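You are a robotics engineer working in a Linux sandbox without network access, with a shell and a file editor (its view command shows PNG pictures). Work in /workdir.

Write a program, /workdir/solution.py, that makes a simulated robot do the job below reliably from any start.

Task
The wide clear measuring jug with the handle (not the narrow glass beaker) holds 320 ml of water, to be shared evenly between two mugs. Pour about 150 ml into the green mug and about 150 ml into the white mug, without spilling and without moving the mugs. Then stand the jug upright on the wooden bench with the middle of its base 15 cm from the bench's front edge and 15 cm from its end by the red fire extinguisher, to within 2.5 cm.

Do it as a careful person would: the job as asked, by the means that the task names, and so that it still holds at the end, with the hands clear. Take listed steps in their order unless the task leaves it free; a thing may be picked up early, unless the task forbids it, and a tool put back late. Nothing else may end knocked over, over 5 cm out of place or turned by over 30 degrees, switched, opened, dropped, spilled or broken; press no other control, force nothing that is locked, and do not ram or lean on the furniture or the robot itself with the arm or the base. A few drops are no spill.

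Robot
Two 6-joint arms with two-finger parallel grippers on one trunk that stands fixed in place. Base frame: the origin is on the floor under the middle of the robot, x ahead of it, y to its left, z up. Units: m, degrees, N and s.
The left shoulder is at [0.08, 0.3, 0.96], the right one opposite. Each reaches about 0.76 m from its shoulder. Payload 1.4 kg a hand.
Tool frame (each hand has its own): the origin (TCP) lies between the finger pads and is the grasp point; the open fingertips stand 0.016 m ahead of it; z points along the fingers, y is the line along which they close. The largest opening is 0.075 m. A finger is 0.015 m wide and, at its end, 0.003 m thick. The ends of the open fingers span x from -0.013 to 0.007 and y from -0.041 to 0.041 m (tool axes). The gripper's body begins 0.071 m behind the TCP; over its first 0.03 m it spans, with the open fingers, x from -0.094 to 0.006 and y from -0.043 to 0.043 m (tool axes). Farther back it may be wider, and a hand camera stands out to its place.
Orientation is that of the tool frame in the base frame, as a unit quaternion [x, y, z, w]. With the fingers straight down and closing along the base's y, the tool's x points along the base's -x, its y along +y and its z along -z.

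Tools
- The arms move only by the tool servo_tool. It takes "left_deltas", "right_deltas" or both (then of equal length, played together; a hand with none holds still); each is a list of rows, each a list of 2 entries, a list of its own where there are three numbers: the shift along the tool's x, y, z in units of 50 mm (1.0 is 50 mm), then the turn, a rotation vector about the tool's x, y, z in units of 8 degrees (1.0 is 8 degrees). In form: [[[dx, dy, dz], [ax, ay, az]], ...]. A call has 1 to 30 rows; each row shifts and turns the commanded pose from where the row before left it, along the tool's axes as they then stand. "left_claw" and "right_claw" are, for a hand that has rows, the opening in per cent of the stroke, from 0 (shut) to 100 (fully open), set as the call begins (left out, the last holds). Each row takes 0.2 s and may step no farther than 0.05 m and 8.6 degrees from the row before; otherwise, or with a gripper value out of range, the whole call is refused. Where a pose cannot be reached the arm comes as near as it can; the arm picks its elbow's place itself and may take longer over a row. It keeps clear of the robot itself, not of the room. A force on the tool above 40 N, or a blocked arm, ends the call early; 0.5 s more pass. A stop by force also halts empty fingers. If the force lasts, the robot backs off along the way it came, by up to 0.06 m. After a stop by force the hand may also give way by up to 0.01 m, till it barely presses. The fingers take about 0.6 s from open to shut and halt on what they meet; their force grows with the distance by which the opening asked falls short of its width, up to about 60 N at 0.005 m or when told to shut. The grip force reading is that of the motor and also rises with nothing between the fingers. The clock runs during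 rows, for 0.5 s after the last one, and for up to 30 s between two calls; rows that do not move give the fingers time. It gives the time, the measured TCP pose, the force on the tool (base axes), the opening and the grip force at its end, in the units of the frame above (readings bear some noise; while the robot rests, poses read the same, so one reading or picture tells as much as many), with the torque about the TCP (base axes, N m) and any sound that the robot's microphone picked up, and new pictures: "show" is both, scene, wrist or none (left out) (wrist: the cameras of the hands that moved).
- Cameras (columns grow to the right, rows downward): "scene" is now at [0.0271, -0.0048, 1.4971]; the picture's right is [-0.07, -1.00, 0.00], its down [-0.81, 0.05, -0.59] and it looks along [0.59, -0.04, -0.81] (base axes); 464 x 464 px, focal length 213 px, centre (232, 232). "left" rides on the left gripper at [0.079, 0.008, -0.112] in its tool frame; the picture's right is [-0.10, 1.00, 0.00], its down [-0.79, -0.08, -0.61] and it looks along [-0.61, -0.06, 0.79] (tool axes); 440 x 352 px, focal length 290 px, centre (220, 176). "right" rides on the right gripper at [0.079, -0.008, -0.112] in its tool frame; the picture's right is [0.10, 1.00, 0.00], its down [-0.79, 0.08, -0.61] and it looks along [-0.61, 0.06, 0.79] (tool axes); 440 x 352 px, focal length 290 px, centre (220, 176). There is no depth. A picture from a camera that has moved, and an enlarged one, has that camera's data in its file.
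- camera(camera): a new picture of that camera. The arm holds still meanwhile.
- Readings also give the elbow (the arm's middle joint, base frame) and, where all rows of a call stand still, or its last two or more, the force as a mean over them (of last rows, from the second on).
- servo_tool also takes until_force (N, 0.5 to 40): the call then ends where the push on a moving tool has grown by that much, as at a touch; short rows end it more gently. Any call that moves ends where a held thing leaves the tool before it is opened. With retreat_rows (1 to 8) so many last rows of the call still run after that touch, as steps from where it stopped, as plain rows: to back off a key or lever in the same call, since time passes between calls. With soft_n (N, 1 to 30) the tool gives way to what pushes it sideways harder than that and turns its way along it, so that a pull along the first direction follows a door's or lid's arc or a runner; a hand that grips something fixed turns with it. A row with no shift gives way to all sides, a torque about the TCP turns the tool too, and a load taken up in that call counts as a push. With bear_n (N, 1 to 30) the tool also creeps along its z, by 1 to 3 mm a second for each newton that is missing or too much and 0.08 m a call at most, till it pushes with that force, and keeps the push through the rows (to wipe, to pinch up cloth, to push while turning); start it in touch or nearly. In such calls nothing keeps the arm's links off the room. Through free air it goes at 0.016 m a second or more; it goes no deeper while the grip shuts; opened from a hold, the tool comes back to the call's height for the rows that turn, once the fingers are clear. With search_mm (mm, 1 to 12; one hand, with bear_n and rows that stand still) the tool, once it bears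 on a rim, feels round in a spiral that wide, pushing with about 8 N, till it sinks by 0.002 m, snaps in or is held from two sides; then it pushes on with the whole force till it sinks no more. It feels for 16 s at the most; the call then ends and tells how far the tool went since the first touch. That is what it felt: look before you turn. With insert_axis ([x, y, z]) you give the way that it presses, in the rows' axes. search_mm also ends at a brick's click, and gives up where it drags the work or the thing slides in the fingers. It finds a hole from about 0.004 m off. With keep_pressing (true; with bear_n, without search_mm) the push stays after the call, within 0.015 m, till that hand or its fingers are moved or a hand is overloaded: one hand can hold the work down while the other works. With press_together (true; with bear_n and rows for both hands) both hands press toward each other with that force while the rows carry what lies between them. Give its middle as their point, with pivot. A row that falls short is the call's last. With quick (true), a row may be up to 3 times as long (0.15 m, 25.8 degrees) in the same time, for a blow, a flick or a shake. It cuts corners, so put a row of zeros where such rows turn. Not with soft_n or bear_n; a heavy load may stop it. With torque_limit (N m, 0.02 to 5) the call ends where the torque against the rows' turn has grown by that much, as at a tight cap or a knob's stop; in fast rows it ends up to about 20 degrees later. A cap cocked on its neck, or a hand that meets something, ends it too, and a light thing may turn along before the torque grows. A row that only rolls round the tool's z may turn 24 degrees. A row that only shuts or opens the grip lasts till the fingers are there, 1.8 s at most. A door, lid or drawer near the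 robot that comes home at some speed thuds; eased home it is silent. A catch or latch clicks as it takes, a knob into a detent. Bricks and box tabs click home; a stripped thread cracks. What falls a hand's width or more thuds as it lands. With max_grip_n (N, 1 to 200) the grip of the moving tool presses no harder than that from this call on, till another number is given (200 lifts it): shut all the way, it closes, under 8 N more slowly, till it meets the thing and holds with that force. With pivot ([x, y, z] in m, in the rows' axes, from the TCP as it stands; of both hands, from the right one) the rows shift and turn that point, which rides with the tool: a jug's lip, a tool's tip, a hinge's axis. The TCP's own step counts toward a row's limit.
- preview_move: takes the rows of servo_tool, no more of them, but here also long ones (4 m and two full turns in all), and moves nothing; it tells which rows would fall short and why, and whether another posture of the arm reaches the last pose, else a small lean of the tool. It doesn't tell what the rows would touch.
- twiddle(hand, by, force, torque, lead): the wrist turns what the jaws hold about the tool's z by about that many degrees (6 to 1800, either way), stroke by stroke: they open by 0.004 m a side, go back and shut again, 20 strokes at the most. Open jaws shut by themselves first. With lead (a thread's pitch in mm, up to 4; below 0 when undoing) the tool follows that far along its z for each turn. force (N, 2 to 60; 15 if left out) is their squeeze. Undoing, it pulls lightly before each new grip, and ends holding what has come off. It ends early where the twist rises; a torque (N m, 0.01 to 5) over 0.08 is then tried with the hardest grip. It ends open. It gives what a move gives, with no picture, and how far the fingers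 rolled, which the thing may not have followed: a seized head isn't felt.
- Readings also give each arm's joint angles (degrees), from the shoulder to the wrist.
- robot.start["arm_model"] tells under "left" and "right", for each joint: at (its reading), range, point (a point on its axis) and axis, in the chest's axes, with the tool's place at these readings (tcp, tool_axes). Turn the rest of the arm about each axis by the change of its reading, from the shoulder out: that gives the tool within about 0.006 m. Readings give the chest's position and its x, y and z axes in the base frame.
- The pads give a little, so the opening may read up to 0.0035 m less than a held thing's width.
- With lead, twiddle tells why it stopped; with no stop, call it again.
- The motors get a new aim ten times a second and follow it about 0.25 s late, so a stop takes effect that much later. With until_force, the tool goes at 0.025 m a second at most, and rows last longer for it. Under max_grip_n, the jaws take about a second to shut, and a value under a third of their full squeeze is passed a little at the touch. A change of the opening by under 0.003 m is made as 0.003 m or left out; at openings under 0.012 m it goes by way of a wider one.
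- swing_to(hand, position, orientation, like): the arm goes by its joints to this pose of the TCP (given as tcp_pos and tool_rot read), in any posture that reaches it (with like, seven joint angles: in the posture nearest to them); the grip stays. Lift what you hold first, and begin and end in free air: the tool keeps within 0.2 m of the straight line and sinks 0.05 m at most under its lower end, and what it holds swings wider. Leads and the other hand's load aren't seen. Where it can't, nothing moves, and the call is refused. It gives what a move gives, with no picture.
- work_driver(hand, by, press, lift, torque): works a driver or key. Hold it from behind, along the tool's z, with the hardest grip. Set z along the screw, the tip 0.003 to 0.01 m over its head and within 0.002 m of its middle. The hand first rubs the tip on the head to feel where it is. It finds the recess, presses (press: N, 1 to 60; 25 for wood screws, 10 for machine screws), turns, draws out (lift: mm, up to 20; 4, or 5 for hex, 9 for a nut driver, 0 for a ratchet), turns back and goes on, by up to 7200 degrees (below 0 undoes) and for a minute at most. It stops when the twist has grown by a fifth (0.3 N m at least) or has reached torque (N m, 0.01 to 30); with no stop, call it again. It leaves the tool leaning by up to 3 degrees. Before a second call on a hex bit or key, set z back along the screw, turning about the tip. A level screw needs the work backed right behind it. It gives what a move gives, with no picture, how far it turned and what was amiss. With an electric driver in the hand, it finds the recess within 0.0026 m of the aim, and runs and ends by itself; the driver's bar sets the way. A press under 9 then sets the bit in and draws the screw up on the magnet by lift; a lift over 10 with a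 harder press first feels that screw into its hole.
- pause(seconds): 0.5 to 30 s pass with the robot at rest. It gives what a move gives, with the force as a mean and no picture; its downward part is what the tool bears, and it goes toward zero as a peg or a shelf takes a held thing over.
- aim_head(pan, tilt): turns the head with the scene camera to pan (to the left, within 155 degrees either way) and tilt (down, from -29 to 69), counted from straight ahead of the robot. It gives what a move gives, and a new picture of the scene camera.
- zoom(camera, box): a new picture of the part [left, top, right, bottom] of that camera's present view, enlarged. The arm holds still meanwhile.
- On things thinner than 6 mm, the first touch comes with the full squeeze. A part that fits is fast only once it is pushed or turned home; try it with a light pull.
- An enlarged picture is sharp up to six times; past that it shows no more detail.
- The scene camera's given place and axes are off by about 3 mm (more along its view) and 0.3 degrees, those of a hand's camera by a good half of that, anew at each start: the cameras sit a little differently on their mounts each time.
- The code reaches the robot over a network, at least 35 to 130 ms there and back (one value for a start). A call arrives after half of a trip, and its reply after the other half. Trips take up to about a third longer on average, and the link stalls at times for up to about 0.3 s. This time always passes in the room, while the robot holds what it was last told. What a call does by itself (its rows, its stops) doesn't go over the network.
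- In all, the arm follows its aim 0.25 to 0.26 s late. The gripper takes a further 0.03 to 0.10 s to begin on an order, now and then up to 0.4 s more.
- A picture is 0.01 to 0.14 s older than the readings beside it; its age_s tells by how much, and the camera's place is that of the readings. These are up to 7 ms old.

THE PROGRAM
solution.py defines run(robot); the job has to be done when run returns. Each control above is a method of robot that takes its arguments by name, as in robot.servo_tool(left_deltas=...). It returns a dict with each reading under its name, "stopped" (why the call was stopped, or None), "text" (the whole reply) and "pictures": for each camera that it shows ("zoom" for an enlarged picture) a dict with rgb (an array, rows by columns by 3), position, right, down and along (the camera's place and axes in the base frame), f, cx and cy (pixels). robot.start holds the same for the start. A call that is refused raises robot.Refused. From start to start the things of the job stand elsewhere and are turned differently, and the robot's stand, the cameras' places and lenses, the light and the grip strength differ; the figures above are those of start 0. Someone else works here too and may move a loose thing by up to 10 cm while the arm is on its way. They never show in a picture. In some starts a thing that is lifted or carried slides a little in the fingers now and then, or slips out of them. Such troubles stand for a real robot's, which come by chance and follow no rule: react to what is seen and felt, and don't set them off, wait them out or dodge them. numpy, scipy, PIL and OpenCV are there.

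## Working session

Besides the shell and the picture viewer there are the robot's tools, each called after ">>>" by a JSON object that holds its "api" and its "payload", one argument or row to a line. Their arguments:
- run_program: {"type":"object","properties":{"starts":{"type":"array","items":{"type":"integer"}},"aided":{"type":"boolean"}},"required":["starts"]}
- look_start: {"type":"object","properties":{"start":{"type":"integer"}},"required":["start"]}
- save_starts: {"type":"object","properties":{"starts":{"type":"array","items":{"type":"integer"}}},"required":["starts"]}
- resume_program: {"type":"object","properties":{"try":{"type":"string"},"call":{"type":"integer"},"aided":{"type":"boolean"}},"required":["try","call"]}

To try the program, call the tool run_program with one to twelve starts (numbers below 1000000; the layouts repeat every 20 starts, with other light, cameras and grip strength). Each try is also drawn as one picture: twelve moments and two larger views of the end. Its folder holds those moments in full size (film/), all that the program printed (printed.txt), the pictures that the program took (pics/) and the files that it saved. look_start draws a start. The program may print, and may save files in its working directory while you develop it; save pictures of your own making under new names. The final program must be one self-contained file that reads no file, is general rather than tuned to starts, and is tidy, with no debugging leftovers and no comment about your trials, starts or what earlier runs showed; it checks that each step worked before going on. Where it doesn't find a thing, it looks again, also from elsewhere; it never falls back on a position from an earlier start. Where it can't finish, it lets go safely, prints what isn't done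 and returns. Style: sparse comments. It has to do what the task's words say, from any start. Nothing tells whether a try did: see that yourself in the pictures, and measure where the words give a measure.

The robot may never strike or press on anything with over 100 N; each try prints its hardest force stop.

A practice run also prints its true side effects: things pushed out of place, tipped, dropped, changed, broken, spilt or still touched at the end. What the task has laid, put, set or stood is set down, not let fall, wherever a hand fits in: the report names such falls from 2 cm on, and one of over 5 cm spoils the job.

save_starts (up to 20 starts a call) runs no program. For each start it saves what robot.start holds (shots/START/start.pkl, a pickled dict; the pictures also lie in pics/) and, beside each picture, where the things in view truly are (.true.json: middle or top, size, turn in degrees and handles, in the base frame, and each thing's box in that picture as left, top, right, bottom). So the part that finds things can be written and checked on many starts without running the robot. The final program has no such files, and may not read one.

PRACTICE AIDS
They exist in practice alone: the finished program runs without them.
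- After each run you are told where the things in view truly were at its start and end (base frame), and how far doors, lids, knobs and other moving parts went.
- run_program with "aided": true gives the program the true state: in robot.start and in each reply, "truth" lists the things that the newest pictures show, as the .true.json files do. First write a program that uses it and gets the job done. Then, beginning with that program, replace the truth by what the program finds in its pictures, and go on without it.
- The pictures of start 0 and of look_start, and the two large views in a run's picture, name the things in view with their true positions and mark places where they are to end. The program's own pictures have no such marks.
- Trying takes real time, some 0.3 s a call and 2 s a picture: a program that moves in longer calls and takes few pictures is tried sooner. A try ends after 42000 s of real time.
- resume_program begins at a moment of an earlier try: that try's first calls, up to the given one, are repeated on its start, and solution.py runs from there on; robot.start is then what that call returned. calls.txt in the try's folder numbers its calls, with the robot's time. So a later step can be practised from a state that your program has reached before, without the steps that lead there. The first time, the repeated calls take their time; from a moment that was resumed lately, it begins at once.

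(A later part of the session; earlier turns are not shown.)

View /workdir/m.png

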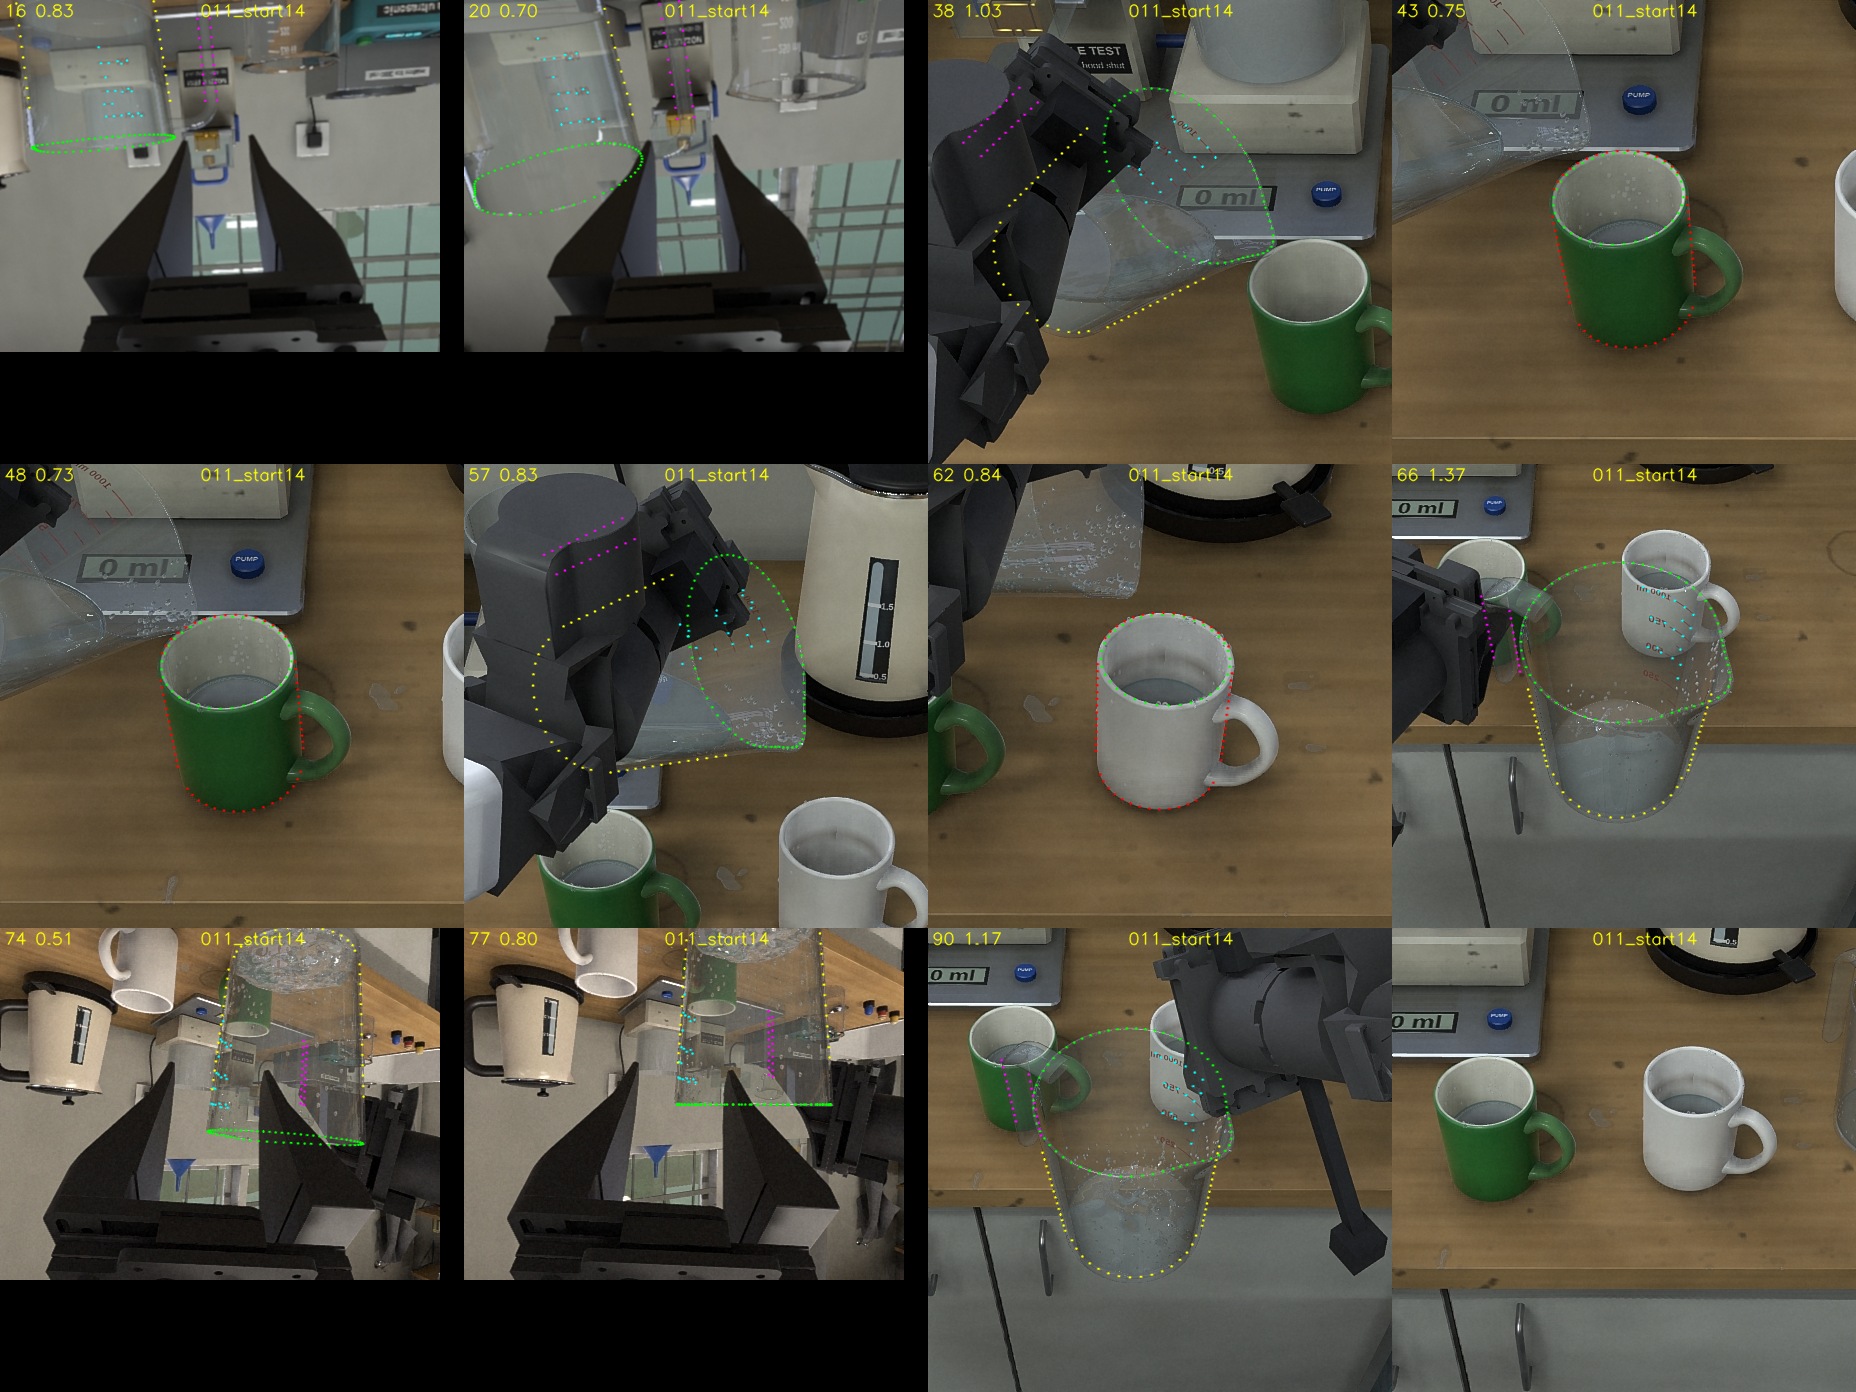

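```bash
cd /workdir && cat build.sh && cat src/a_see.py
```

```text
cd /workdir; cat src/a_see.py src/b_do.py > solution.py; [ "$1" = dev ] && cat dev/harness.py >> solution.py; python3 -c "import ast;ast.parse(open('solution.py').read())"
"""Share the jug's water between two mugs, then stand the jug near the bench's corner.

The left hand pours, holding the jug by its handle. The corner is beyond its reach, so the
right hand then takes the jug over by the rim. Units: m, degrees, ml.
"""
import cv2
import numpy as np
from scipy.spatial.transform import Rotation

UP = np.array([0.0, 0.0, 1.0])
ZERO = np.zeros(3)


class Trouble(Exception):
    """A step that could not be done."""


def rot(axis, degrees):
    return Rotation.from_euler(axis, degrees, degrees=True).as_matrix()


def turn(vector):
    return Rotation.from_rotvec(vector, degrees=True).as_matrix()


def rotvec(R):
    return Rotation.from_matrix(R).as_rotvec(degrees=True)


def tilt_of(R):
    return np.degrees(np.arccos(np.clip(R[2, 2], -1, 1)))


def yaw_of(R):
    return np.degrees(np.arctan2(R[1, 0], R[0, 0]))


def ring(radius, angle, z):
    """Points round the z axis; angle 0 is -y and 90 is +x."""
    radius, angle, z = np.broadcast_arrays(radius, np.radians(angle), z)
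    return np.stack([radius * np.sin(angle), -radius * np.cos(angle), z], -1)


# ---- Shapes. Origins lie in the middle of the base; the jug's spout is at -y, its handle at +y.

JUG_HEIGHT = 0.1436
JUG_MIDDLE = np.array([0, 0, 0.1])
LIP = np.array([0, -0.07, 0.1445])
MUG_HEIGHT, MUG_RADIUS, MUG_BORE, MUG_FLOOR = 0.095, 0.039, 0.035, 0.005
MUG_ML_PER_M = np.pi * MUG_BORE ** 2 * 1e6


def jug_wall(angle, z, offset=0.0):
    spout = np.exp(-(((angle + 180) % 360 - 180) / 17.4) ** 2)
    flare = 0.0111 * np.clip((z - 0.11) / (JUG_HEIGHT - 0.11), 0, 1)
    return ring(0.0501 + 0.069 * z + spout * flare + offset, angle, z)


def jug_scale():
    """Points on the red ticks and figures."""
    points = []
    for i, z in enumerate((0.1214, 0.1084, 0.0953, 0.0813, 0.0673, 0.0521)):
        points += [(a, z) for a in np.arange(68.6, 78 if i % 2 else 85, 2.66)]
        if i % 2 == 0:
            figures = np.arange(89.3, 101 if i else 111, 3.55)
            points += [(a, z + dz) for a in figures for dz in (-0.0014, 0.0014)]
    return jug_wall(*np.array(points).T, -0.0008)


JUG_RIM = jug_wall(np.r_[-180:-30:6, -30:30:4, 30:180:6], JUG_HEIGHT, -0.0015)
JUG_SCALE = jug_scale()
JUG_SKIN = jug_wall(*np.meshgrid(np.r_[-180:180:10], np.linspace(0, JUG_HEIGHT, 15))).reshape(-1, 3)


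def facing(eye, radius):
    """The angle that faces each eye, and how far from it a cylinder's outline lies."""
    x, y = eye[:, :1], eye[:, 1:2]
    half = np.arccos(np.clip(radius / np.hypot(x, y), -1, 1))
    return np.degrees(np.arctan2(x, -y)), np.degrees(half)


def jug_lines(eye):
    """What an eye sees of the jug: (kind of evidence, points, weight)."""
    face, half = facing(eye, 0.0501 + 0.069 * eye[:, 2:])
    z, bar = np.linspace(0.012, 0.11, 14), np.linspace(0.045, 0.112, 10)
    width = 0.005 + 0.0069 * np.minimum(abs((eye[:, 1:2] - 0.095) / eye[:, :1]), 1)
    lines = [("bright", JUG_RIM, 1.2), ("red", JUG_SCALE, 1.0),
             ("edge", ring(0.0477, face + np.linspace(-70, 70, 16), 0.0037), 0.2)]
    for side in (-1, 1):
        lines.append(("edge", jug_wall(face + side * half, z), 0.25))
        lines.append(("dark", ring(0.0919 + 0.03 * bar + side * width, 180, bar), 0.15))
    return lines


def mug_lines(eye):
    face, half = facing(eye, MUG_RADIUS)
    z, arc = np.linspace(0.012, 0.088, 14), np.linspace(-70, 70, 16)
    return [("bright", ring(0.0373, np.r_[0:360:10], 0.0934), 0.5),
            ("step", ring(MUG_RADIUS, face + half, z), 0.4),
            ("step", ring(MUG_RADIUS, face - half, z), 0.4),
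            ("step", ring(0.0374, face + arc, 0.0016), 0.4),
            ("step", ring(0.0383, face + 180 + arc, 0.0941), 0.4)]


# ---- Pictures

DIRECTIONS = 12
BLURS = (7, 3.5, 1.6, 0.5)


def blur(image, sigma):
    return cv2.GaussianBlur(image, (0, 0), sigma)


def in_noise_units(values):
    return values / (1.48 * np.median(abs(values)) + 1e-3)


def line_filters():
    y, x = np.mgrid[-11:12, -11:12]
    for a in np.arange(DIRECTIONS) * np.pi / DIRECTIONS:
        across = (x * np.cos(a) + y * np.sin(a)) / 1.1
        along = (y * np.cos(a) - x * np.sin(a)) / 4
        bell = np.exp(-(across ** 2 + along ** 2) / 2)
        ridge, step = (1 - across ** 2) * bell, across * bell
        ridge -= bell * ridge.sum() / bell.sum()
        yield np.float32(ridge / np.linalg.norm(ridge)), np.float32(step / np.linalg.norm(step))


RIDGE_FILTERS, STEP_FILTERS = zip(*line_filters())


class View:
    """A picture with its camera, and the fitting of shapes to it."""

    def __init__(self, picture):
        self.rgb = np.float32(picture["rgb"])
        self.position = np.array(picture["position"], float)
        self.axes = np.array([picture[k] for k in ("right", "down", "along")], float)
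        self.f, self.centre = picture["f"], np.array([picture["cx"], picture["cy"]], float)
        self.cues, self.levels = None, {}

    def project(self, points):
        q = (points - self.position) @ self.axes.T
        return self.centre + self.f * q[..., :2] / q[..., 2:]

    def sample(self, image, points):
        uv = np.float32(self.project(points) - 0.5)
        return cv2.remap(np.float32(image), uv[..., 0], uv[..., 1], cv2.INTER_LINEAR)

    def colour(self, name):
        r, g, b = blur(self.rgb, 0.8).transpose(2, 0, 1)
        wood = (r > 1.4 * b) & (r > 1.05 * g) & (g > 1.08 * b)
        if name == "wood":
            return wood
        if name == "green":
            return (g > 1.2 * r) & (g > 1.2 * b)
        high, low = np.max([r, g, b], 0), np.min([r, g, b], 0)
        return (low > 0.68 * high) & (low > 1.1 * np.median(g[wood] if wood.any() else g))

    def find_cues(self):
        """Per direction, how much each pixel looks like a line; faint lines count as strong ones."""
        def directed(image, filters):
            return in_noise_units(np.stack([cv2.filter2D(image, -1, k) for k in filters]))

        r, g, b = self.rgb.transpose(2, 0, 1)
        grey, red = (r + g + b) / 3, r - 2 * g + b
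        ridge, step = directed(grey, RIDGE_FILTERS), directed(grey, STEP_FILTERS) ** 2
        power = ridge ** 2 + step
        busy = blur(power.mean(0), 2.5)
        line = ridge ** 2 / (ridge ** 2 + 6 + 0.7 * busy)
        step += 0.3 * (directed(red, STEP_FILTERS) ** 2 + directed(r - b, STEP_FILTERS) ** 2)
        red = blur(red, 0.8) + 128 - cv2.medianBlur(np.uint8(np.clip(red + 128, 0, 255)), 15)
        red = np.maximum(in_noise_units(red), 0) ** 2
        return {"bright": line * (ridge > 0), "dark": line * (ridge < 0), "red": [red / (red + 20)],
                "edge": power / (power + 8 + 1.5 * busy),
                "step": step / (step + 10 + 4 * blur(step.mean(0), 2.5))}

    def evidence(self, kind, level):
        if (kind, level) not in self.levels:
            self.cues = self.cues or self.find_cues()
            s = BLURS[level]
            maps = [np.pad(blur(m, s) - blur(m, 2.5 * s + 4), 2) for m in self.cues[kind]]
            self.levels[kind, level] = np.float32(np.vstack(maps) * np.sqrt(1 + s * s / 2))
        return self.levels[kind, level]

    def score(self, shape, origins, turns, level):
        """How well the picture bears out the shape at each of many poses."""
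        height, width = self.rgb.shape[:2]
        A = np.float32(self.axes @ turns).transpose(0, 2, 1)
        shift = np.float32((origins - self.position) @ self.axes.T)[:, None]
        total = 0
        for kind, points, weight in shape(np.einsum("nji,nj->ni", turns, self.position - origins)):
            q = np.float32(points) @ A + shift
            u, v = (self.centre[i] + 1.5 + self.f * q[..., i] / q[..., 2] for i in (0, 1))
            normal = np.arctan2(-np.gradient(u, axis=1), np.gradient(v, axis=1))
            layer = 0 if kind == "red" else np.round(normal * DIRECTIONS / np.pi) % DIRECTIONS
            u, v = np.clip(u, 0, width + 3), np.clip(v, 0, height + 3) + layer * (height + 4)
            values = cv2.remap(self.evidence(kind, level), np.float32(u), np.float32(v), cv2.INTER_LINEAR)
            total = total + weight * values.mean(1)
        return total

    def fit(self, shape, origin, R, shift, swing, trust=0.004):
        """The best pose near a guess that may be off by shift and swing: origin, turn, score."""
        rng = np.random.default_rng(0)
        spread = np.r_[shift * np.ones(3), swing * np.ones(3)]

        def poses(x):
            turns = turn(x[:, 3:] * spread[3:]) @ R
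            return origin + (R - turns) @ JUG_MIDDLE + x[:, :3] * spread[:3], turns

        def pixels(x):
            origins, turns = poses(x)
            probes = np.r_[JUG_RIM[::22], [ZERO]]
            return self.project(origins[:, None] + probes @ turns.transpose(0, 2, 1)).reshape(len(x), -1)

        def merit(x, level):
            return self.score(shape, *poses(x), level) - trust * (x * x).sum(1)

        seeds = np.r_[[np.zeros(6)], rng.normal(size=(12000, 6))]
        seeds = seeds[np.argsort(-merit(seeds, 0))[:400]]
        spots, unused = pixels(seeds), np.ones(len(seeds), bool)
        J = (pixels(0.1 * np.eye(6)) - pixels(-0.1 * np.eye(6))) / 0.2
        starts = [np.zeros(6)]
        while unused.any() and len(starts) < 10:
            i = np.argmax(unused)
            unused &= abs(spots - spots[i]).max(1) > 18
            starts.append(seeds[i])

        def climb(mean, reach, levels):
            cover = np.linalg.inv(J @ J.T / reach ** 2 + 2 * np.eye(6))
            for level in levels:
                x = np.r_[[mean], rng.multivariate_normal(mean, cover, 200)]
                step = x[np.argsort(-merit(x, level))[:20]] - mean
                mean, cover = mean + step.mean(0), 0.4 * cover + 0.6 * step.T @ step / 20
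            return mean

        tops = np.array([climb(x, 9, [1] * 4 + [2] * 4 + [3] * 4) for x in starts])
        best = tops[np.argmax(merit(tops, 3))]
        tops = np.array([best] + [climb(best, 4, [2] * 2 + [3] * 9) for _ in range(3)])
        origins, turns = poses(tops[[np.argmax(merit(tops, 3))]])
        return origins[0], turns[0], self.score(shape, origins, turns, 3)[0]

    def mug_colour(self, name, origins):
        """The share of each place's wall that has the colour, less that of its surroundings."""
        face, half = facing(self.position - origins, MUG_RADIUS)
        angle, z = (v.ravel() for v in np.meshgrid(np.linspace(-50, 50, 5), (0.02, 0.045, 0.07)))
        mask, origins = self.colour(name), origins[:, None]
        wall = self.sample(mask, origins + ring(MUG_RADIUS, face + angle, z)).mean(1)
        beside = self.sample(mask, origins + ring(0.056, face + half * np.where(angle > 0, 1, -1), z))
        return wall - beside.mean(1)

    def likely_places(self, shape, height, colour=None):
        """The best few places on the bench for an upright thing."""
        x, y = np.mgrid[0.42:0.82:0.004, -0.5:0.6:0.004].reshape(2, -1)
        places = np.c_[x, y, np.full(len(x), height)]
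        merit = self.score(shape, places, np.tile(np.eye(3), (len(x), 1, 1)), 2)
        if colour:
            merit += self.mug_colour(colour, places)
        for _ in range(4):
            best = places[np.argmax(merit)]
            merit[np.linalg.norm(places - best, axis=1) < 0.035] = -np.inf
            yield best

    def water_in(self, mug):
        """Millilitres by the bluish line on the mug's far wall; None where none shows."""
        eye = self.position - mug
        z = np.arange(0.076, 0.02, -0.00025)
        points = ring(MUG_BORE, facing(eye[None], MUG_BORE)[0] + np.linspace(135, 225, 61), z[:, None])
        at_rim = points + (eye - points) * (MUG_HEIGHT - points[..., 2:]) / (eye[2] - points[..., 2:])
        seen = np.hypot(at_rim[..., 0], at_rim[..., 1]) < MUG_BORE - 0.002
        r, g, b = np.log(self.sample(self.rgb, mug + points) + 1).transpose(2, 0, 1)
        cue = 1.5 * (g + b - 2 * r) - g
        cue = cv2.blur(cue, (1, 4))
        rise = np.where(seen[8:], cue[8:] - cue[:-8], np.nan)
        rows = np.isfinite(rise).sum(1) >= 12
        if not rows.any():
            return None
        strength = np.nanpercentile(rise[rows], 35, axis=1)
        if strength.max() < 0.15:
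            return None
        return (z[4:-4][rows][np.argmax(strength)] - MUG_FLOOR) * MUG_ML_PER_M

    def top_down(self, image, xs, ys, height):
        x, y = np.meshgrid(xs, ys, indexing="ij")
        return self.sample(image, np.stack([x, y, np.full_like(x, height)], -1))

    def rough_corner(self, height):
        """The near right corner of the largest stretch of wood."""
        xs, ys = np.arange(0.3, 0.85, 0.004), np.arange(-0.8, 0.5, 0.004)
        wood = np.uint8(self.top_down(self.colour("wood"), xs, ys, height) > 0.5)
        wood = cv2.morphologyEx(wood, cv2.MORPH_OPEN, np.ones((3, 3)))
        count, labels, stats, _ = cv2.connectedComponentsWithStats(wood)
        if count < 2:
            return None
        wood = labels == 1 + np.argmax(stats[1:, cv2.CC_STAT_AREA])
        front = np.argmax(wood.sum(1) > 0.6 * wood.sum(1).max())
        return np.array([xs[front], np.median(ys[np.argmax(wood[front:front + 25], 1)]), height])

    def bench_edges(self, rough):
        """The front edge as x(y) and the right end as y(x), each a line; None where unclear."""
        def line(across, along, rise):
            found = across[np.argmax(rise, 0)]
            keep = abs(found - np.median(found)) < 0.012
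            for _ in range(3):
                if keep.mean() < 0.5:
                    return None
                fitted = np.polyfit(along[keep], found[keep], 1)
                keep = abs(found - np.polyval(fitted, along)) < 0.003
            return fitted

        wood, near = np.float32(self.colour("wood")), np.arange(-0.05, 0.07, 0.001)
        xs, ys = rough[0] + near, rough[1] + np.arange(0.05, 0.3, 0.002)
        light = cv2.blur(self.top_down(self.rgb.mean(2), xs, ys, rough[2]), (9, 1))
        inside = self.top_down(wood, xs, ys, rough[2])
        front = line(xs[2:-2], ys, (light[4:] - light[:-4]) * inside[:-4] * inside[4:])
        xs, ys = rough[0] + np.arange(0.04, 0.24, 0.002), rough[1] + near
        inside = cv2.blur(self.top_down(wood, xs, ys, rough[2]).T, (1, 9))
        end = line(ys[4:-4], xs, inside[8:] - inside[:-8])
        return None if front is None or end is None else (front, end)
```

```bash
cd /workdir && cat src/b_do.py
```

```text
# ---- Arms

ROW_TIME = 0.2


class Dropped(Trouble):
    """The jug is not, or no longer, between the fingers."""


def tool(azimuth, pitch):
    """Fingers pointing that way and that far down, closing on a level line."""
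    return rot("z", azimuth) @ rot("y", pitch + 90)


def eased(rows):
    return (1 - np.cos(np.pi * np.arange(1, rows + 1) / rows)) / 2


class Arm:
    def __init__(self, robot, side, park):
        self.robot, self.side, self.park = robot, side, park
        self.read(robot.start)
        self.aim = self.R
        self.hold = None

    def read(self, reply):
        self.p = np.array(reply[self.side + "_tcp_pos"], float)
        self.R = Rotation.from_quat(reply[self.side + "_tool_rot"]).as_matrix()
        self.width = reply[self.side + "_width"]

    def rows(self, poses):
        """Rows through the poses, keeping the lead that the command has over the soft arm."""
        lead, p, aim, rows = self.aim @ self.R.T, self.p, self.aim, []
        for next_p, next_R in poses:
            next_aim = lead @ next_R
            rows.append([(aim.T @ (next_p - p) / 0.05).tolist(), (rotvec(aim.T @ next_aim) / 8).tolist()])
            p, aim = next_p, next_aim
        return rows, aim

    def follow(self, poses, claw=None, **options):
        """Runs through the poses, one to a row; tells whether it came to the end."""
        rows, aim = self.rows(poses)
        options[self.side + "_deltas"] = rows
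        if claw is not None:
            options[self.side + "_claw"] = claw
        reply = self.robot.servo_tool(**options)
        self.read(reply)
        self.aim = self.R if reply["stopped"] else aim
        if self.hold and self.width < 0.0012:
            self.hold = None
            raise Dropped("the jug left the %s hand" % self.side)
        return not reply["stopped"]

    def line(self, p, R, speed, spin, pivot=ZERO):
        start, end, swing = self.p + self.R @ pivot, p + R @ pivot, rotvec(R @ self.R.T)
        length = max(np.linalg.norm(end - start), np.linalg.norm(p - self.p))
        seconds = 1.6 * max(length / speed, np.linalg.norm(swing) / spin)
        steps = eased(min(int(seconds / ROW_TIME) + 2, 30))
        turns = [turn(swing * t) @ self.R for t in steps]
        return [(start + (end - start) * t - Q @ pivot, Q) for t, Q in zip(steps, turns)]

    def move(self, p, R, speed=0.2, spin=40, pivot=ZERO, **options):
        return self.follow(self.line(np.array(p, float), R, speed, spin, pivot), **options)

    def reach(self, p, R, speed=0.2, **options):
        """Moves, and makes up for what the arm fell short by."""
        for _ in range(3):
            if not self.move(p, R, speed, **options):
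                raise Trouble("the %s arm met something" % self.side)
            if np.linalg.norm(self.p - p) < 0.002:
                break

    def grip(self, opening, **options):
        self.follow([(self.p, self.R)] * 7, claw=opening, **options)

    def jug(self):
        """Where the held jug is by the readings and the last sight of it."""
        return self.p + self.R @ self.hold[0], self.R @ self.hold[1]

    def note_jug(self, origin, R):
        self.hold = self.R.T @ (origin - self.p), self.R.T @ R

    def pose_for(self, point, place, R):
        """The tool's pose that brings a point of the held jug to a place, with the jug turned so."""
        turned = R @ self.hold[1].T
        return place - R @ point - turned @ self.hold[0], turned

    def carry(self, point, place, R, speed=0.08, spin=16):
        return self.move(*self.pose_for(point, place, R), speed, spin, self.hold[0] + self.hold[1] @ point)


# ---- The job

SHARE = 150
BENCH_GUESS = 0.86
HANDLE_GRIP = np.array([0.004, 0.0955, 0.106]), tool(0, 10)
RIM_GRIP = rot("z", 60) @ [0.006, -0.057, 0.125], rot("z", 60) @ rot("x", 3.7) @ tool(0, 38)
LEFT_AT_TILT = np.array([[320, 245, 170, 131, 85, 47, 23, 8, 2], [58, 62, 66.9, 69.9, 73.7, 77.2, 80, 82, 84]])


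def tilt_leaving(ml):
    return np.interp(-ml, -LEFT_AT_TILT[0], LEFT_AT_TILT[1])


class Job:
    def __init__(self, robot):
        self.robot = robot
        self.left = Arm(robot, "left", ([0.36, 0.36, 1.04], tool(5, 20)))
        self.right = Arm(robot, "right", ([0.28, -0.58, 1.05], tool(-50, 30)))
        self.bench, self.mugs, self.water = BENCH_GUESS, {}, {}

    def aim_head(self, pan, tilt):
        self.head = View(self.robot.aim_head(pan=pan, tilt=tilt)["pictures"]["scene"])

    def look(self, point, half_width):
        """An enlarged picture that takes in so much to each side of a point."""
        size = len(self.head.rgb)
        depth = (point - self.head.position) @ self.head.axes[2]
        half = int(np.clip(self.head.f * half_width / depth, size / 12 + 1, size / 2))
        u, v = (int(c) for c in np.clip(self.head.project(point), half, size - half))
        box = [u - half, v - half, u + half, v + half]
        return View(self.robot.zoom(camera="scene", box=box)["pictures"]["zoom"])

    def overview(self):
        return self.look(np.array([0.6, 0.0, self.bench]), 0.56)

    def find_mug(self, colour):
        def fitted(guess):
            view = self.look(guess + 0.06 * UP, 0.14)
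            place, _, score = view.fit(mug_lines, guess, np.eye(3), 0.01, 0.01)
            if score > 0.5 and view.mug_colour(colour, place[None])[0] > 0.4:
                self.mugs[colour] = place
                return view

        view = fitted(self.mugs[colour]) if colour in self.mugs else None
        if view is None:
            places = self.overview().likely_places(mug_lines, self.bench, colour)
            view = next(filter(None, map(fitted, places)), None)
        if view is None:
            raise Trouble("the %s mug was not found" % colour)
        return view

    def find_jug(self, guess=None):
        """The pose of the jug where it stands."""
        def fitted(place, R, swing):
            view = self.look(place + 0.07 * UP, 0.15)
            origin, R, score = view.fit(jug_lines, place, R, [0.01, 0.01, 0.003], [0.3, 0.3, swing])
            return score > 0.9 and (origin, rot("z", yaw_of(R)))

        found = guess and fitted(*guess, 8)
        if not found:
            places = self.overview().likely_places(jug_lines, self.bench)
            found = next(filter(None, (fitted(p, np.eye(3), 25) for p in places)), None)
        if not found:
            raise Trouble("the jug was not found standing on the bench")
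        return found

    def find_goal(self):
        rough = self.overview().rough_corner(self.bench)
        edges = rough is not None and self.look(rough + [0.12, 0.12, 0], 0.26).bench_edges(rough)
        if not edges:
            raise Trouble("the bench's corner was not found")
        front, end = edges
        xy = np.linalg.solve([[1, -front[0]], [-end[0], 1]], [front[1] + 0.15, end[1] + 0.15])
        return np.r_[xy, self.bench]

    def survey(self):
        for arm in (self.left, self.right):
            arm.move(*arm.park, speed=0.3, spin=50)
        for pan, tilt in ((0, 48), (-12, 42), (12, 52)):
            self.aim_head(pan, tilt)
            try:
                self.mugs = {}
                for colour in ("green", "white"):
                    self.find_mug(colour)
                self.bench = np.mean([mug[2] for mug in self.mugs.values()])
                self.goal, self.stand = self.find_goal(), self.find_jug()
                return
            except Trouble as trouble:
                last = trouble
        raise last

    def sight(self, arm, shift=0.008, swing=2.5):
        """Corrects the held jug's pose by a picture."""
        origin, R = arm.jug()
        view = self.look(origin + R @ [0, -0.02, 0.09], 0.15)
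        origin, R, score = view.fit(jug_lines, origin, R, shift, swing, 0.01)
        if score < 0.45:
            origin, R, score = view.fit(jug_lines, *arm.jug(), 0.02, 7)
        if score >= 0.45:
            arm.note_jug(origin, R)
        return score >= 0.45

    def hand_error(self, arm, origin, R, error):
        """By the hand's camera, the motion (shift, turn) from the tool's read pose to its true one."""
        view = View(self.robot.camera(camera=arm.side)["pictures"][arm.side])
        back = error[1].T
        guess = arm.p + back @ (origin - arm.p - error[0]), back @ R
        seen, seen_R, score = view.fit(jug_lines, *guess, 0.012, 3, 0.008)
        if score < 0.45:
            return None
        twist = R @ seen_R.T
        return origin + twist @ (arm.p - seen) - arm.p, twist

    def take_by_handle(self):
        arm, error = self.left, (ZERO, np.eye(3))

        def go(back, up, pitch, speed):
            origin, R = self.stand
            place = origin + R @ (HANDLE_GRIP[0] + [-back, 0, up])
            arm.reach(place - error[0], error[1].T @ R @ tool(0, pitch), speed, claw=40)

        for _ in range(5):
            for back, up, pitch in ((0.12, 0.03, 30), (0.08, 0.0, 10)):
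                go(back, up, pitch, 0.15)
                before, self.stand = self.stand, self.find_jug(self.stand)
                if np.linalg.norm(before[0] - self.stand[0]) > 0.012:
                    break
                error = self.hand_error(arm, *self.stand, error) or error
            else:
                go(0.06, 0, 10, 0.06)
                go(0, 0, 10, 0.05)
                arm.grip(0)
                if 0.007 < arm.width < 0.014:
                    arm.note_jug(*self.stand)
                    return
                arm.grip(40)
            arm.move(arm.p - 0.06 * arm.R[:, 2] + 0.01 * UP, arm.R, 0.08)
            self.stand = self.find_jug(self.stand)
        raise Trouble("the jug's handle could not be gripped")

    def lift(self):
        arm, (origin, R) = self.left, self.stand
        arm.move(arm.p + 0.065 * UP, R @ rot("y", -5) @ rot("x", -3) @ R.T @ arm.R, 0.05)
        self.sight(arm, 0.012, 4)
        arm.carry(ZERO, origin + 0.06 * UP, R, 0.06)
        arm.carry(ZERO, np.r_[min(origin[0], 0.58), origin[1], self.bench + 0.125], rot("z", -5))
        self.sight(arm)

    def lip_place(self, colour, R, gap):
        """The lowest place of the lip over a mug that keeps the jug clear of mugs and bench."""
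        mug, skin = self.mugs[colour], (JUG_SKIN - LIP) @ R.T
        behind, height = np.cross(UP, R[:, 0]), 0.02
        for _ in range(2):
            lip = mug + behind * (0.014 + 0.2 * min(height, 0.055))
            room = np.full(len(skin), 0.015 - MUG_HEIGHT)
            for other in self.mugs.values():
                out = np.linalg.norm((lip + skin - other)[:, :2], axis=1)
                room = np.maximum(room, np.interp(out, [0.046, 0.085, 0.11], [0, -0.027, -0.095]))
            height = np.max(room - skin[:, 2]) + gap
        return lip + (MUG_HEIGHT + height) * UP

    def pour(self, colour):
        arm = self.left
        self.find_mug(colour)
        mug = self.mugs[colour]
        yaw = np.clip(np.degrees(np.arctan2(mug[1] - 0.3, mug[0] - 0.06)) + 12, -30, -5)
        full = 320 - sum(self.water.values())
        brink = tilt_leaving(full) - 2

        def pose(tilt, gap):
            R = rot("z", yaw) @ rot("x", tilt)
            return LIP, self.lip_place(colour, R, gap), R

        def tip(tilt, gap, seconds):
            origin, R = arm.jug()
            first = tilt_of(R)
            now, plan = (arm.p, arm.R), arm.pose_for(*pose(first, gap))
            shift, swing = now[0] - plan[0], rotvec(now[1] @ plan[1].T)
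            poses = []
            for t in eased(int(seconds / ROW_TIME)):
                p, R = arm.pose_for(*pose(first + (tilt - first) * t, gap))
                rest = max(0, 1 - 2.5 * t)
                poses.append((p + shift * rest, turn(swing * rest) @ R))
            return arm.follow(poses)

        arm.carry(*pose(brink - 22, 0.05))
        self.sight(arm, 0.012, 3)
        tip(brink - 14, 0.03, 2)
        self.sight(arm)
        self.find_mug(colour)
        tip(brink - 6, 0.015, 2)
        self.sight(arm)
        tilt = tilt_leaving(full - SHARE)
        for _ in range(3):
            tip(tilt, 0.012, 6)
            reached = tilt_of(arm.jug()[1])
            self.robot.pause(seconds=0.5)
            tip(reached - 16, 0.025, 1.6)
            self.robot.pause(seconds=1.0)
            view = self.find_mug(colour)
            ml = view.water_in(self.mugs[colour])
            print(colour, "mug: %s ml at a tilt of %.1f" % (ml, reached))
            self.water[colour] = ml or 100
            if self.water[colour] > SHARE - 8:
                break
            tilt = reached + tilt_leaving(full - SHARE) - tilt_leaving(full - self.water[colour])
        arm.carry(*pose(tilt - 30, 0.05))

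    def take_by_rim(self, origin, R):
        arm, error = self.right, (ZERO, np.eye(3))
        place, turned = origin + R @ RIM_GRIP[0], R @ RIM_GRIP[1]
        ahead = np.cross(turned[:, 1], UP)

        def go(back, up, speed):
            arm.reach(place - back * ahead + up * UP - error[0], error[1].T @ turned, speed, claw=60)

        go(0.11, 0.06, 0.2)
        go(0.10, 0.01, 0.1)
        error = self.hand_error(arm, origin, R, error) or error
        go(0.10, 0.01, 0.1)
        error = self.hand_error(arm, origin, R, error) or error
        go(0.08, 0.06, 0.1)
        go(0.024, 0.06, 0.1)
        go(0, 0, 0.05)
        arm.grip(0, max_grip_n=35)
        if arm.width < 0.0015:
            raise Trouble("the jug's rim could not be gripped")
        arm.note_jug(origin, R)

    def hand_over(self):
        left, R = self.left, rot("z", -30)
        left.carry(ZERO, np.array([0.50, 0.02, self.bench + 0.14]), R, 0.1, 25)
        for _ in range(2):
            left.carry(ZERO, np.array([0.38, 0.0, self.bench + 0.1]), R, 0.1, 25)
            self.sight(left, 0.012, 3)
        self.right.move([0.30, -0.28, 1.14], tool(10, 38), 0.25, claw=60)
        self.take_by_rim(*left.jug())
        left.hold = None
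        left.grip(40)
        left.move(left.p - 0.07 * left.R[:, 2], left.R, 0.06)
        left.move(*left.park)
        self.sight(self.right)

    def set_down(self):
        arm, R, goal = self.right, rot("z", -60), self.goal
        arm.carry(ZERO, np.r_[0.40, goal[1], self.bench + 0.125], R, 0.15, 30)
        arm.carry(ZERO, goal + 0.11 * UP, R, 0.15, 30)
        self.sight(arm, 0.012, 3)
        arm.carry(ZERO, goal + 0.03 * UP, R)
        self.sight(arm)
        for _ in range(8):
            gap = arm.jug()[0][2] - self.bench
            if gap < 0.001:
                break
            arm.carry(ZERO, goal + max(gap - 0.012, -0.003) * UP, R, 0.04)
        arm.hold = None
        arm.grip(45)
        arm.move(arm.p + [-0.01, 0, 0.07], arm.R, 0.06)
        arm.move(*arm.park)
        self.stand = self.find_jug((goal, R))
        print("jug: %.0f mm from its place" % (1000 * np.linalg.norm((self.stand[0] - goal)[:2])))

    def do(self):
        self.survey()
        self.take_by_handle()
        self.lift()
        for colour in ("green", "white"):
            self.pour(colour)
        self.hand_over()
        self.set_down()


def run(robot):
    Job(robot).do()
```

```bash
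cd /workdir && cat dev/harness.py && cat dev/d.py && ls runs && df -h . | tail -1
```

```text
# ======== dev harness
import pickle as _pk, time as _tm, traceback as _tb
np.set_printoptions(precision=1, suppress=True, linewidth=200)
_LOG, _FITS, _OUT, _ST = [], [], open('dbg.txt', 'w'), {'time': 0, 'truth': None, 'n': 0}
def _say(*a):
    print('%3d %6.1f' % (_ST['n'], _ST['time']), *a, file=_OUT, flush=True)
class _Robot:
    def __init__(s, r): s._r, s.start, s.Refused = r, r.start, r.Refused
    def __getattr__(s, name):
        def call(**k):
            r = getattr(s._r, name)(**k); _ST['n'] += 1; _ST['time'] = r.get('time', _ST['time'])
            if r.get('pictures') and r.get('truth'): _ST['truth'] = r['truth']
            _LOG.append((name, k, {a: b for a, b in r.items() if a not in ('arm_model', 'pictures')}))
            if r.get('stopped'): _say('STOPPED', r['stopped']); print('STOPPED', _ST['n'], r['stopped'])
            t = r.get('text', '')
            for l in t.splitlines():
                if any(w in l.lower() for w in ('sound', 'short', 'heard', 'thud', 'click', 'reach')): _say('TEXT', l[:200])
            return r
        return call
def _wrap(cls, name, after):
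    f = getattr(cls, name)
    def g(s, *a, **k):
        r = f(s, *a, **k); after(s, r, *a, **k); return r
    setattr(cls, name, g)
def _fit(v, r, shape, origin, R, *a):
    import sys
    who = [sys._getframe(i).f_code.co_name for i in (2, 3, 4)]
    T = _ST['truth'] or []; tr = ''
    if shape is jug_lines:
        j = [o for o in T if o['name'] == 'measuring jug']
        if j: tr = 'TRUE dc %s tilt %s' % ((r[0] + r[1] @ [0, .0153, .0725] - j[0]['centre']) * 1000, j[0]['tilt'])
    _say('FIT', '<'.join(who), shape.__name__[:3], 'score %.2f' % r[2], 'at', r[0] * 1000, 'moved', (r[0] + r[1] @ LIP - origin - R @ LIP) * 1000, rotvec(r[1] @ R.T), 'tilt %.1f yaw %.1f' % (tilt_of(r[1]), yaw_of(r[1])), tr)
    _FITS.append(dict(n=_ST['n'], who=who, shape=shape.__name__, pic=dict(rgb=np.uint8(v.rgb), position=v.position, right=v.axes[0], down=v.axes[1], along=v.axes[2], f=v.f, cx=v.centre[0], cy=v.centre[1]), guess=(origin, R), args=a, fit=r, truth=T))
def _follow(arm, r, poses, **k):
    x = ''
    if arm.hold:
        o, R = arm.jug(); x = 'tilt %.1f base z %.0f' % (tilt_of(R), (o[2] - _JOB[0].bench) * 1000)
        if tilt_of(R) > 20:
            m = min(_JOB[0].mugs.values(), key=lambda m: np.linalg.norm((m - o - R @ LIP)[:2])); x += ' lip %s' % ((o + R @ LIP - m - MUG_HEIGHT * UP) * 1000)
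    _say(arm.side, len(poses), 'err', (arm.p - poses[-1][0]) * 1000, rotvec(arm.R @ poses[-1][1].T), 'w %.4f' % arm.width, x)
_JOB = []
_wrap(View, 'fit', _fit); _wrap(Arm, 'follow', _follow)
_wrap(Job, '__init__', lambda s, r, *a: _JOB.append(s))
_wrap(Job, 'hand_error', lambda s, r, *a: _say('HANDERR', r and (r[0] * 1000, rotvec(r[1]))))
_wrap(View, 'water_in', lambda s, r, *a: _say('WATER', r))
_wrap(Job, 'find_goal', lambda s, r: _say('GOAL', r * 1000))
_run = run
def run(robot):
    r = _Robot(robot); _ST['truth'] = robot.start.get('truth'); t = _tm.process_time()
    try:
        _run(r)
    except Exception:
        _tb.print_exc(); _say(_tb.format_exc())
    try:
        j = _JOB[0]
        v = j.look(np.mean(list(j.mugs.values()), 0) + [0, -.03, 0], .2)
        _FITS.append(dict(n=_ST['n'], who=['puddle'], pic=dict(rgb=np.uint8(v.rgb))))
        print('FINAL', [(c, j.find_mug(c).water_in(j.mugs[c])) for c in ('green', 'white')], 'time', _ST['time'], 'cpu %.0f' % (_tm.process_time() - t))
    except Exception:
        _tb.print_exc()
    _pk.dump(dict(log=_LOG, fits=_FITS, start={a: b for a, b in robot.start.items() if a != 'pictures'}), open('dbg.pkl', 'wb'))
import sys,pickle,glob;sys.path[:0]=['/workdir/dev','/workdir/src']
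from a_see import *;from sh import sheet
def load(d): return pickle.load(open(glob.glob(f'/workdir/runs/{d}/dbg.pkl')[0],'rb'))
def draw(f):
    im=f['pic']['rgb'].copy()
    if 'fit' in f:
        v=View(f['pic']);O,R,sc=f['fit']
        for kind,P,w in globals()[f['shape']]((R.T@(v.position-O))[None]):
            c=dict(bright=(0,255,0),red=(0,255,255),edge=(255,255,0),dark=(255,0,255),step=(255,0,0))[kind]
            for u,w in v.project(O+P.reshape(-1,3)[::3 if kind=='red' else 1]@R.T)-.5: cv2.circle(im,(int(u*16),int(w*16)),10,c,-1,cv2.LINE_AA,4)
        cv2.putText(im,'%d %.2f'%(f['n'],sc),(4,16),0,.55,(255,255,0),1,cv2.LINE_AA)
    return im
if __name__=='__main__':
    ims=[];sel=sys.argv[2].split(',')
    for d in sorted(x for p in sys.argv[1].split(',') for x in glob.glob('/workdir/runs/'+p)):
        d=d.split('/')[-1]
        for f in load(d)['fits']:
            if str(f['n']) in sel and f['who'][0]!='puddle' or any(s in '<'.join(f['who']) for s in sel if not s.isdigit()):
                im=draw(f);cv2.putText(im,d,(200,16),0,.55,(255,255,0),1,cv2.LINE_AA);ims.append(im)
    sheet(ims,int(sys.argv[3]) if len(sys.argv)>3 else 4,float(sys.argv[4]) if len(sys.argv)>4 else 1)
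002_start1
003_start0
004_start0
005_start0
006_start0
007_start0
008_start0
009_start0
010_start1
010_start10
010_start14
010_start2
011_start14
/dev/vda        252G  1.8G   80G   3% /
```

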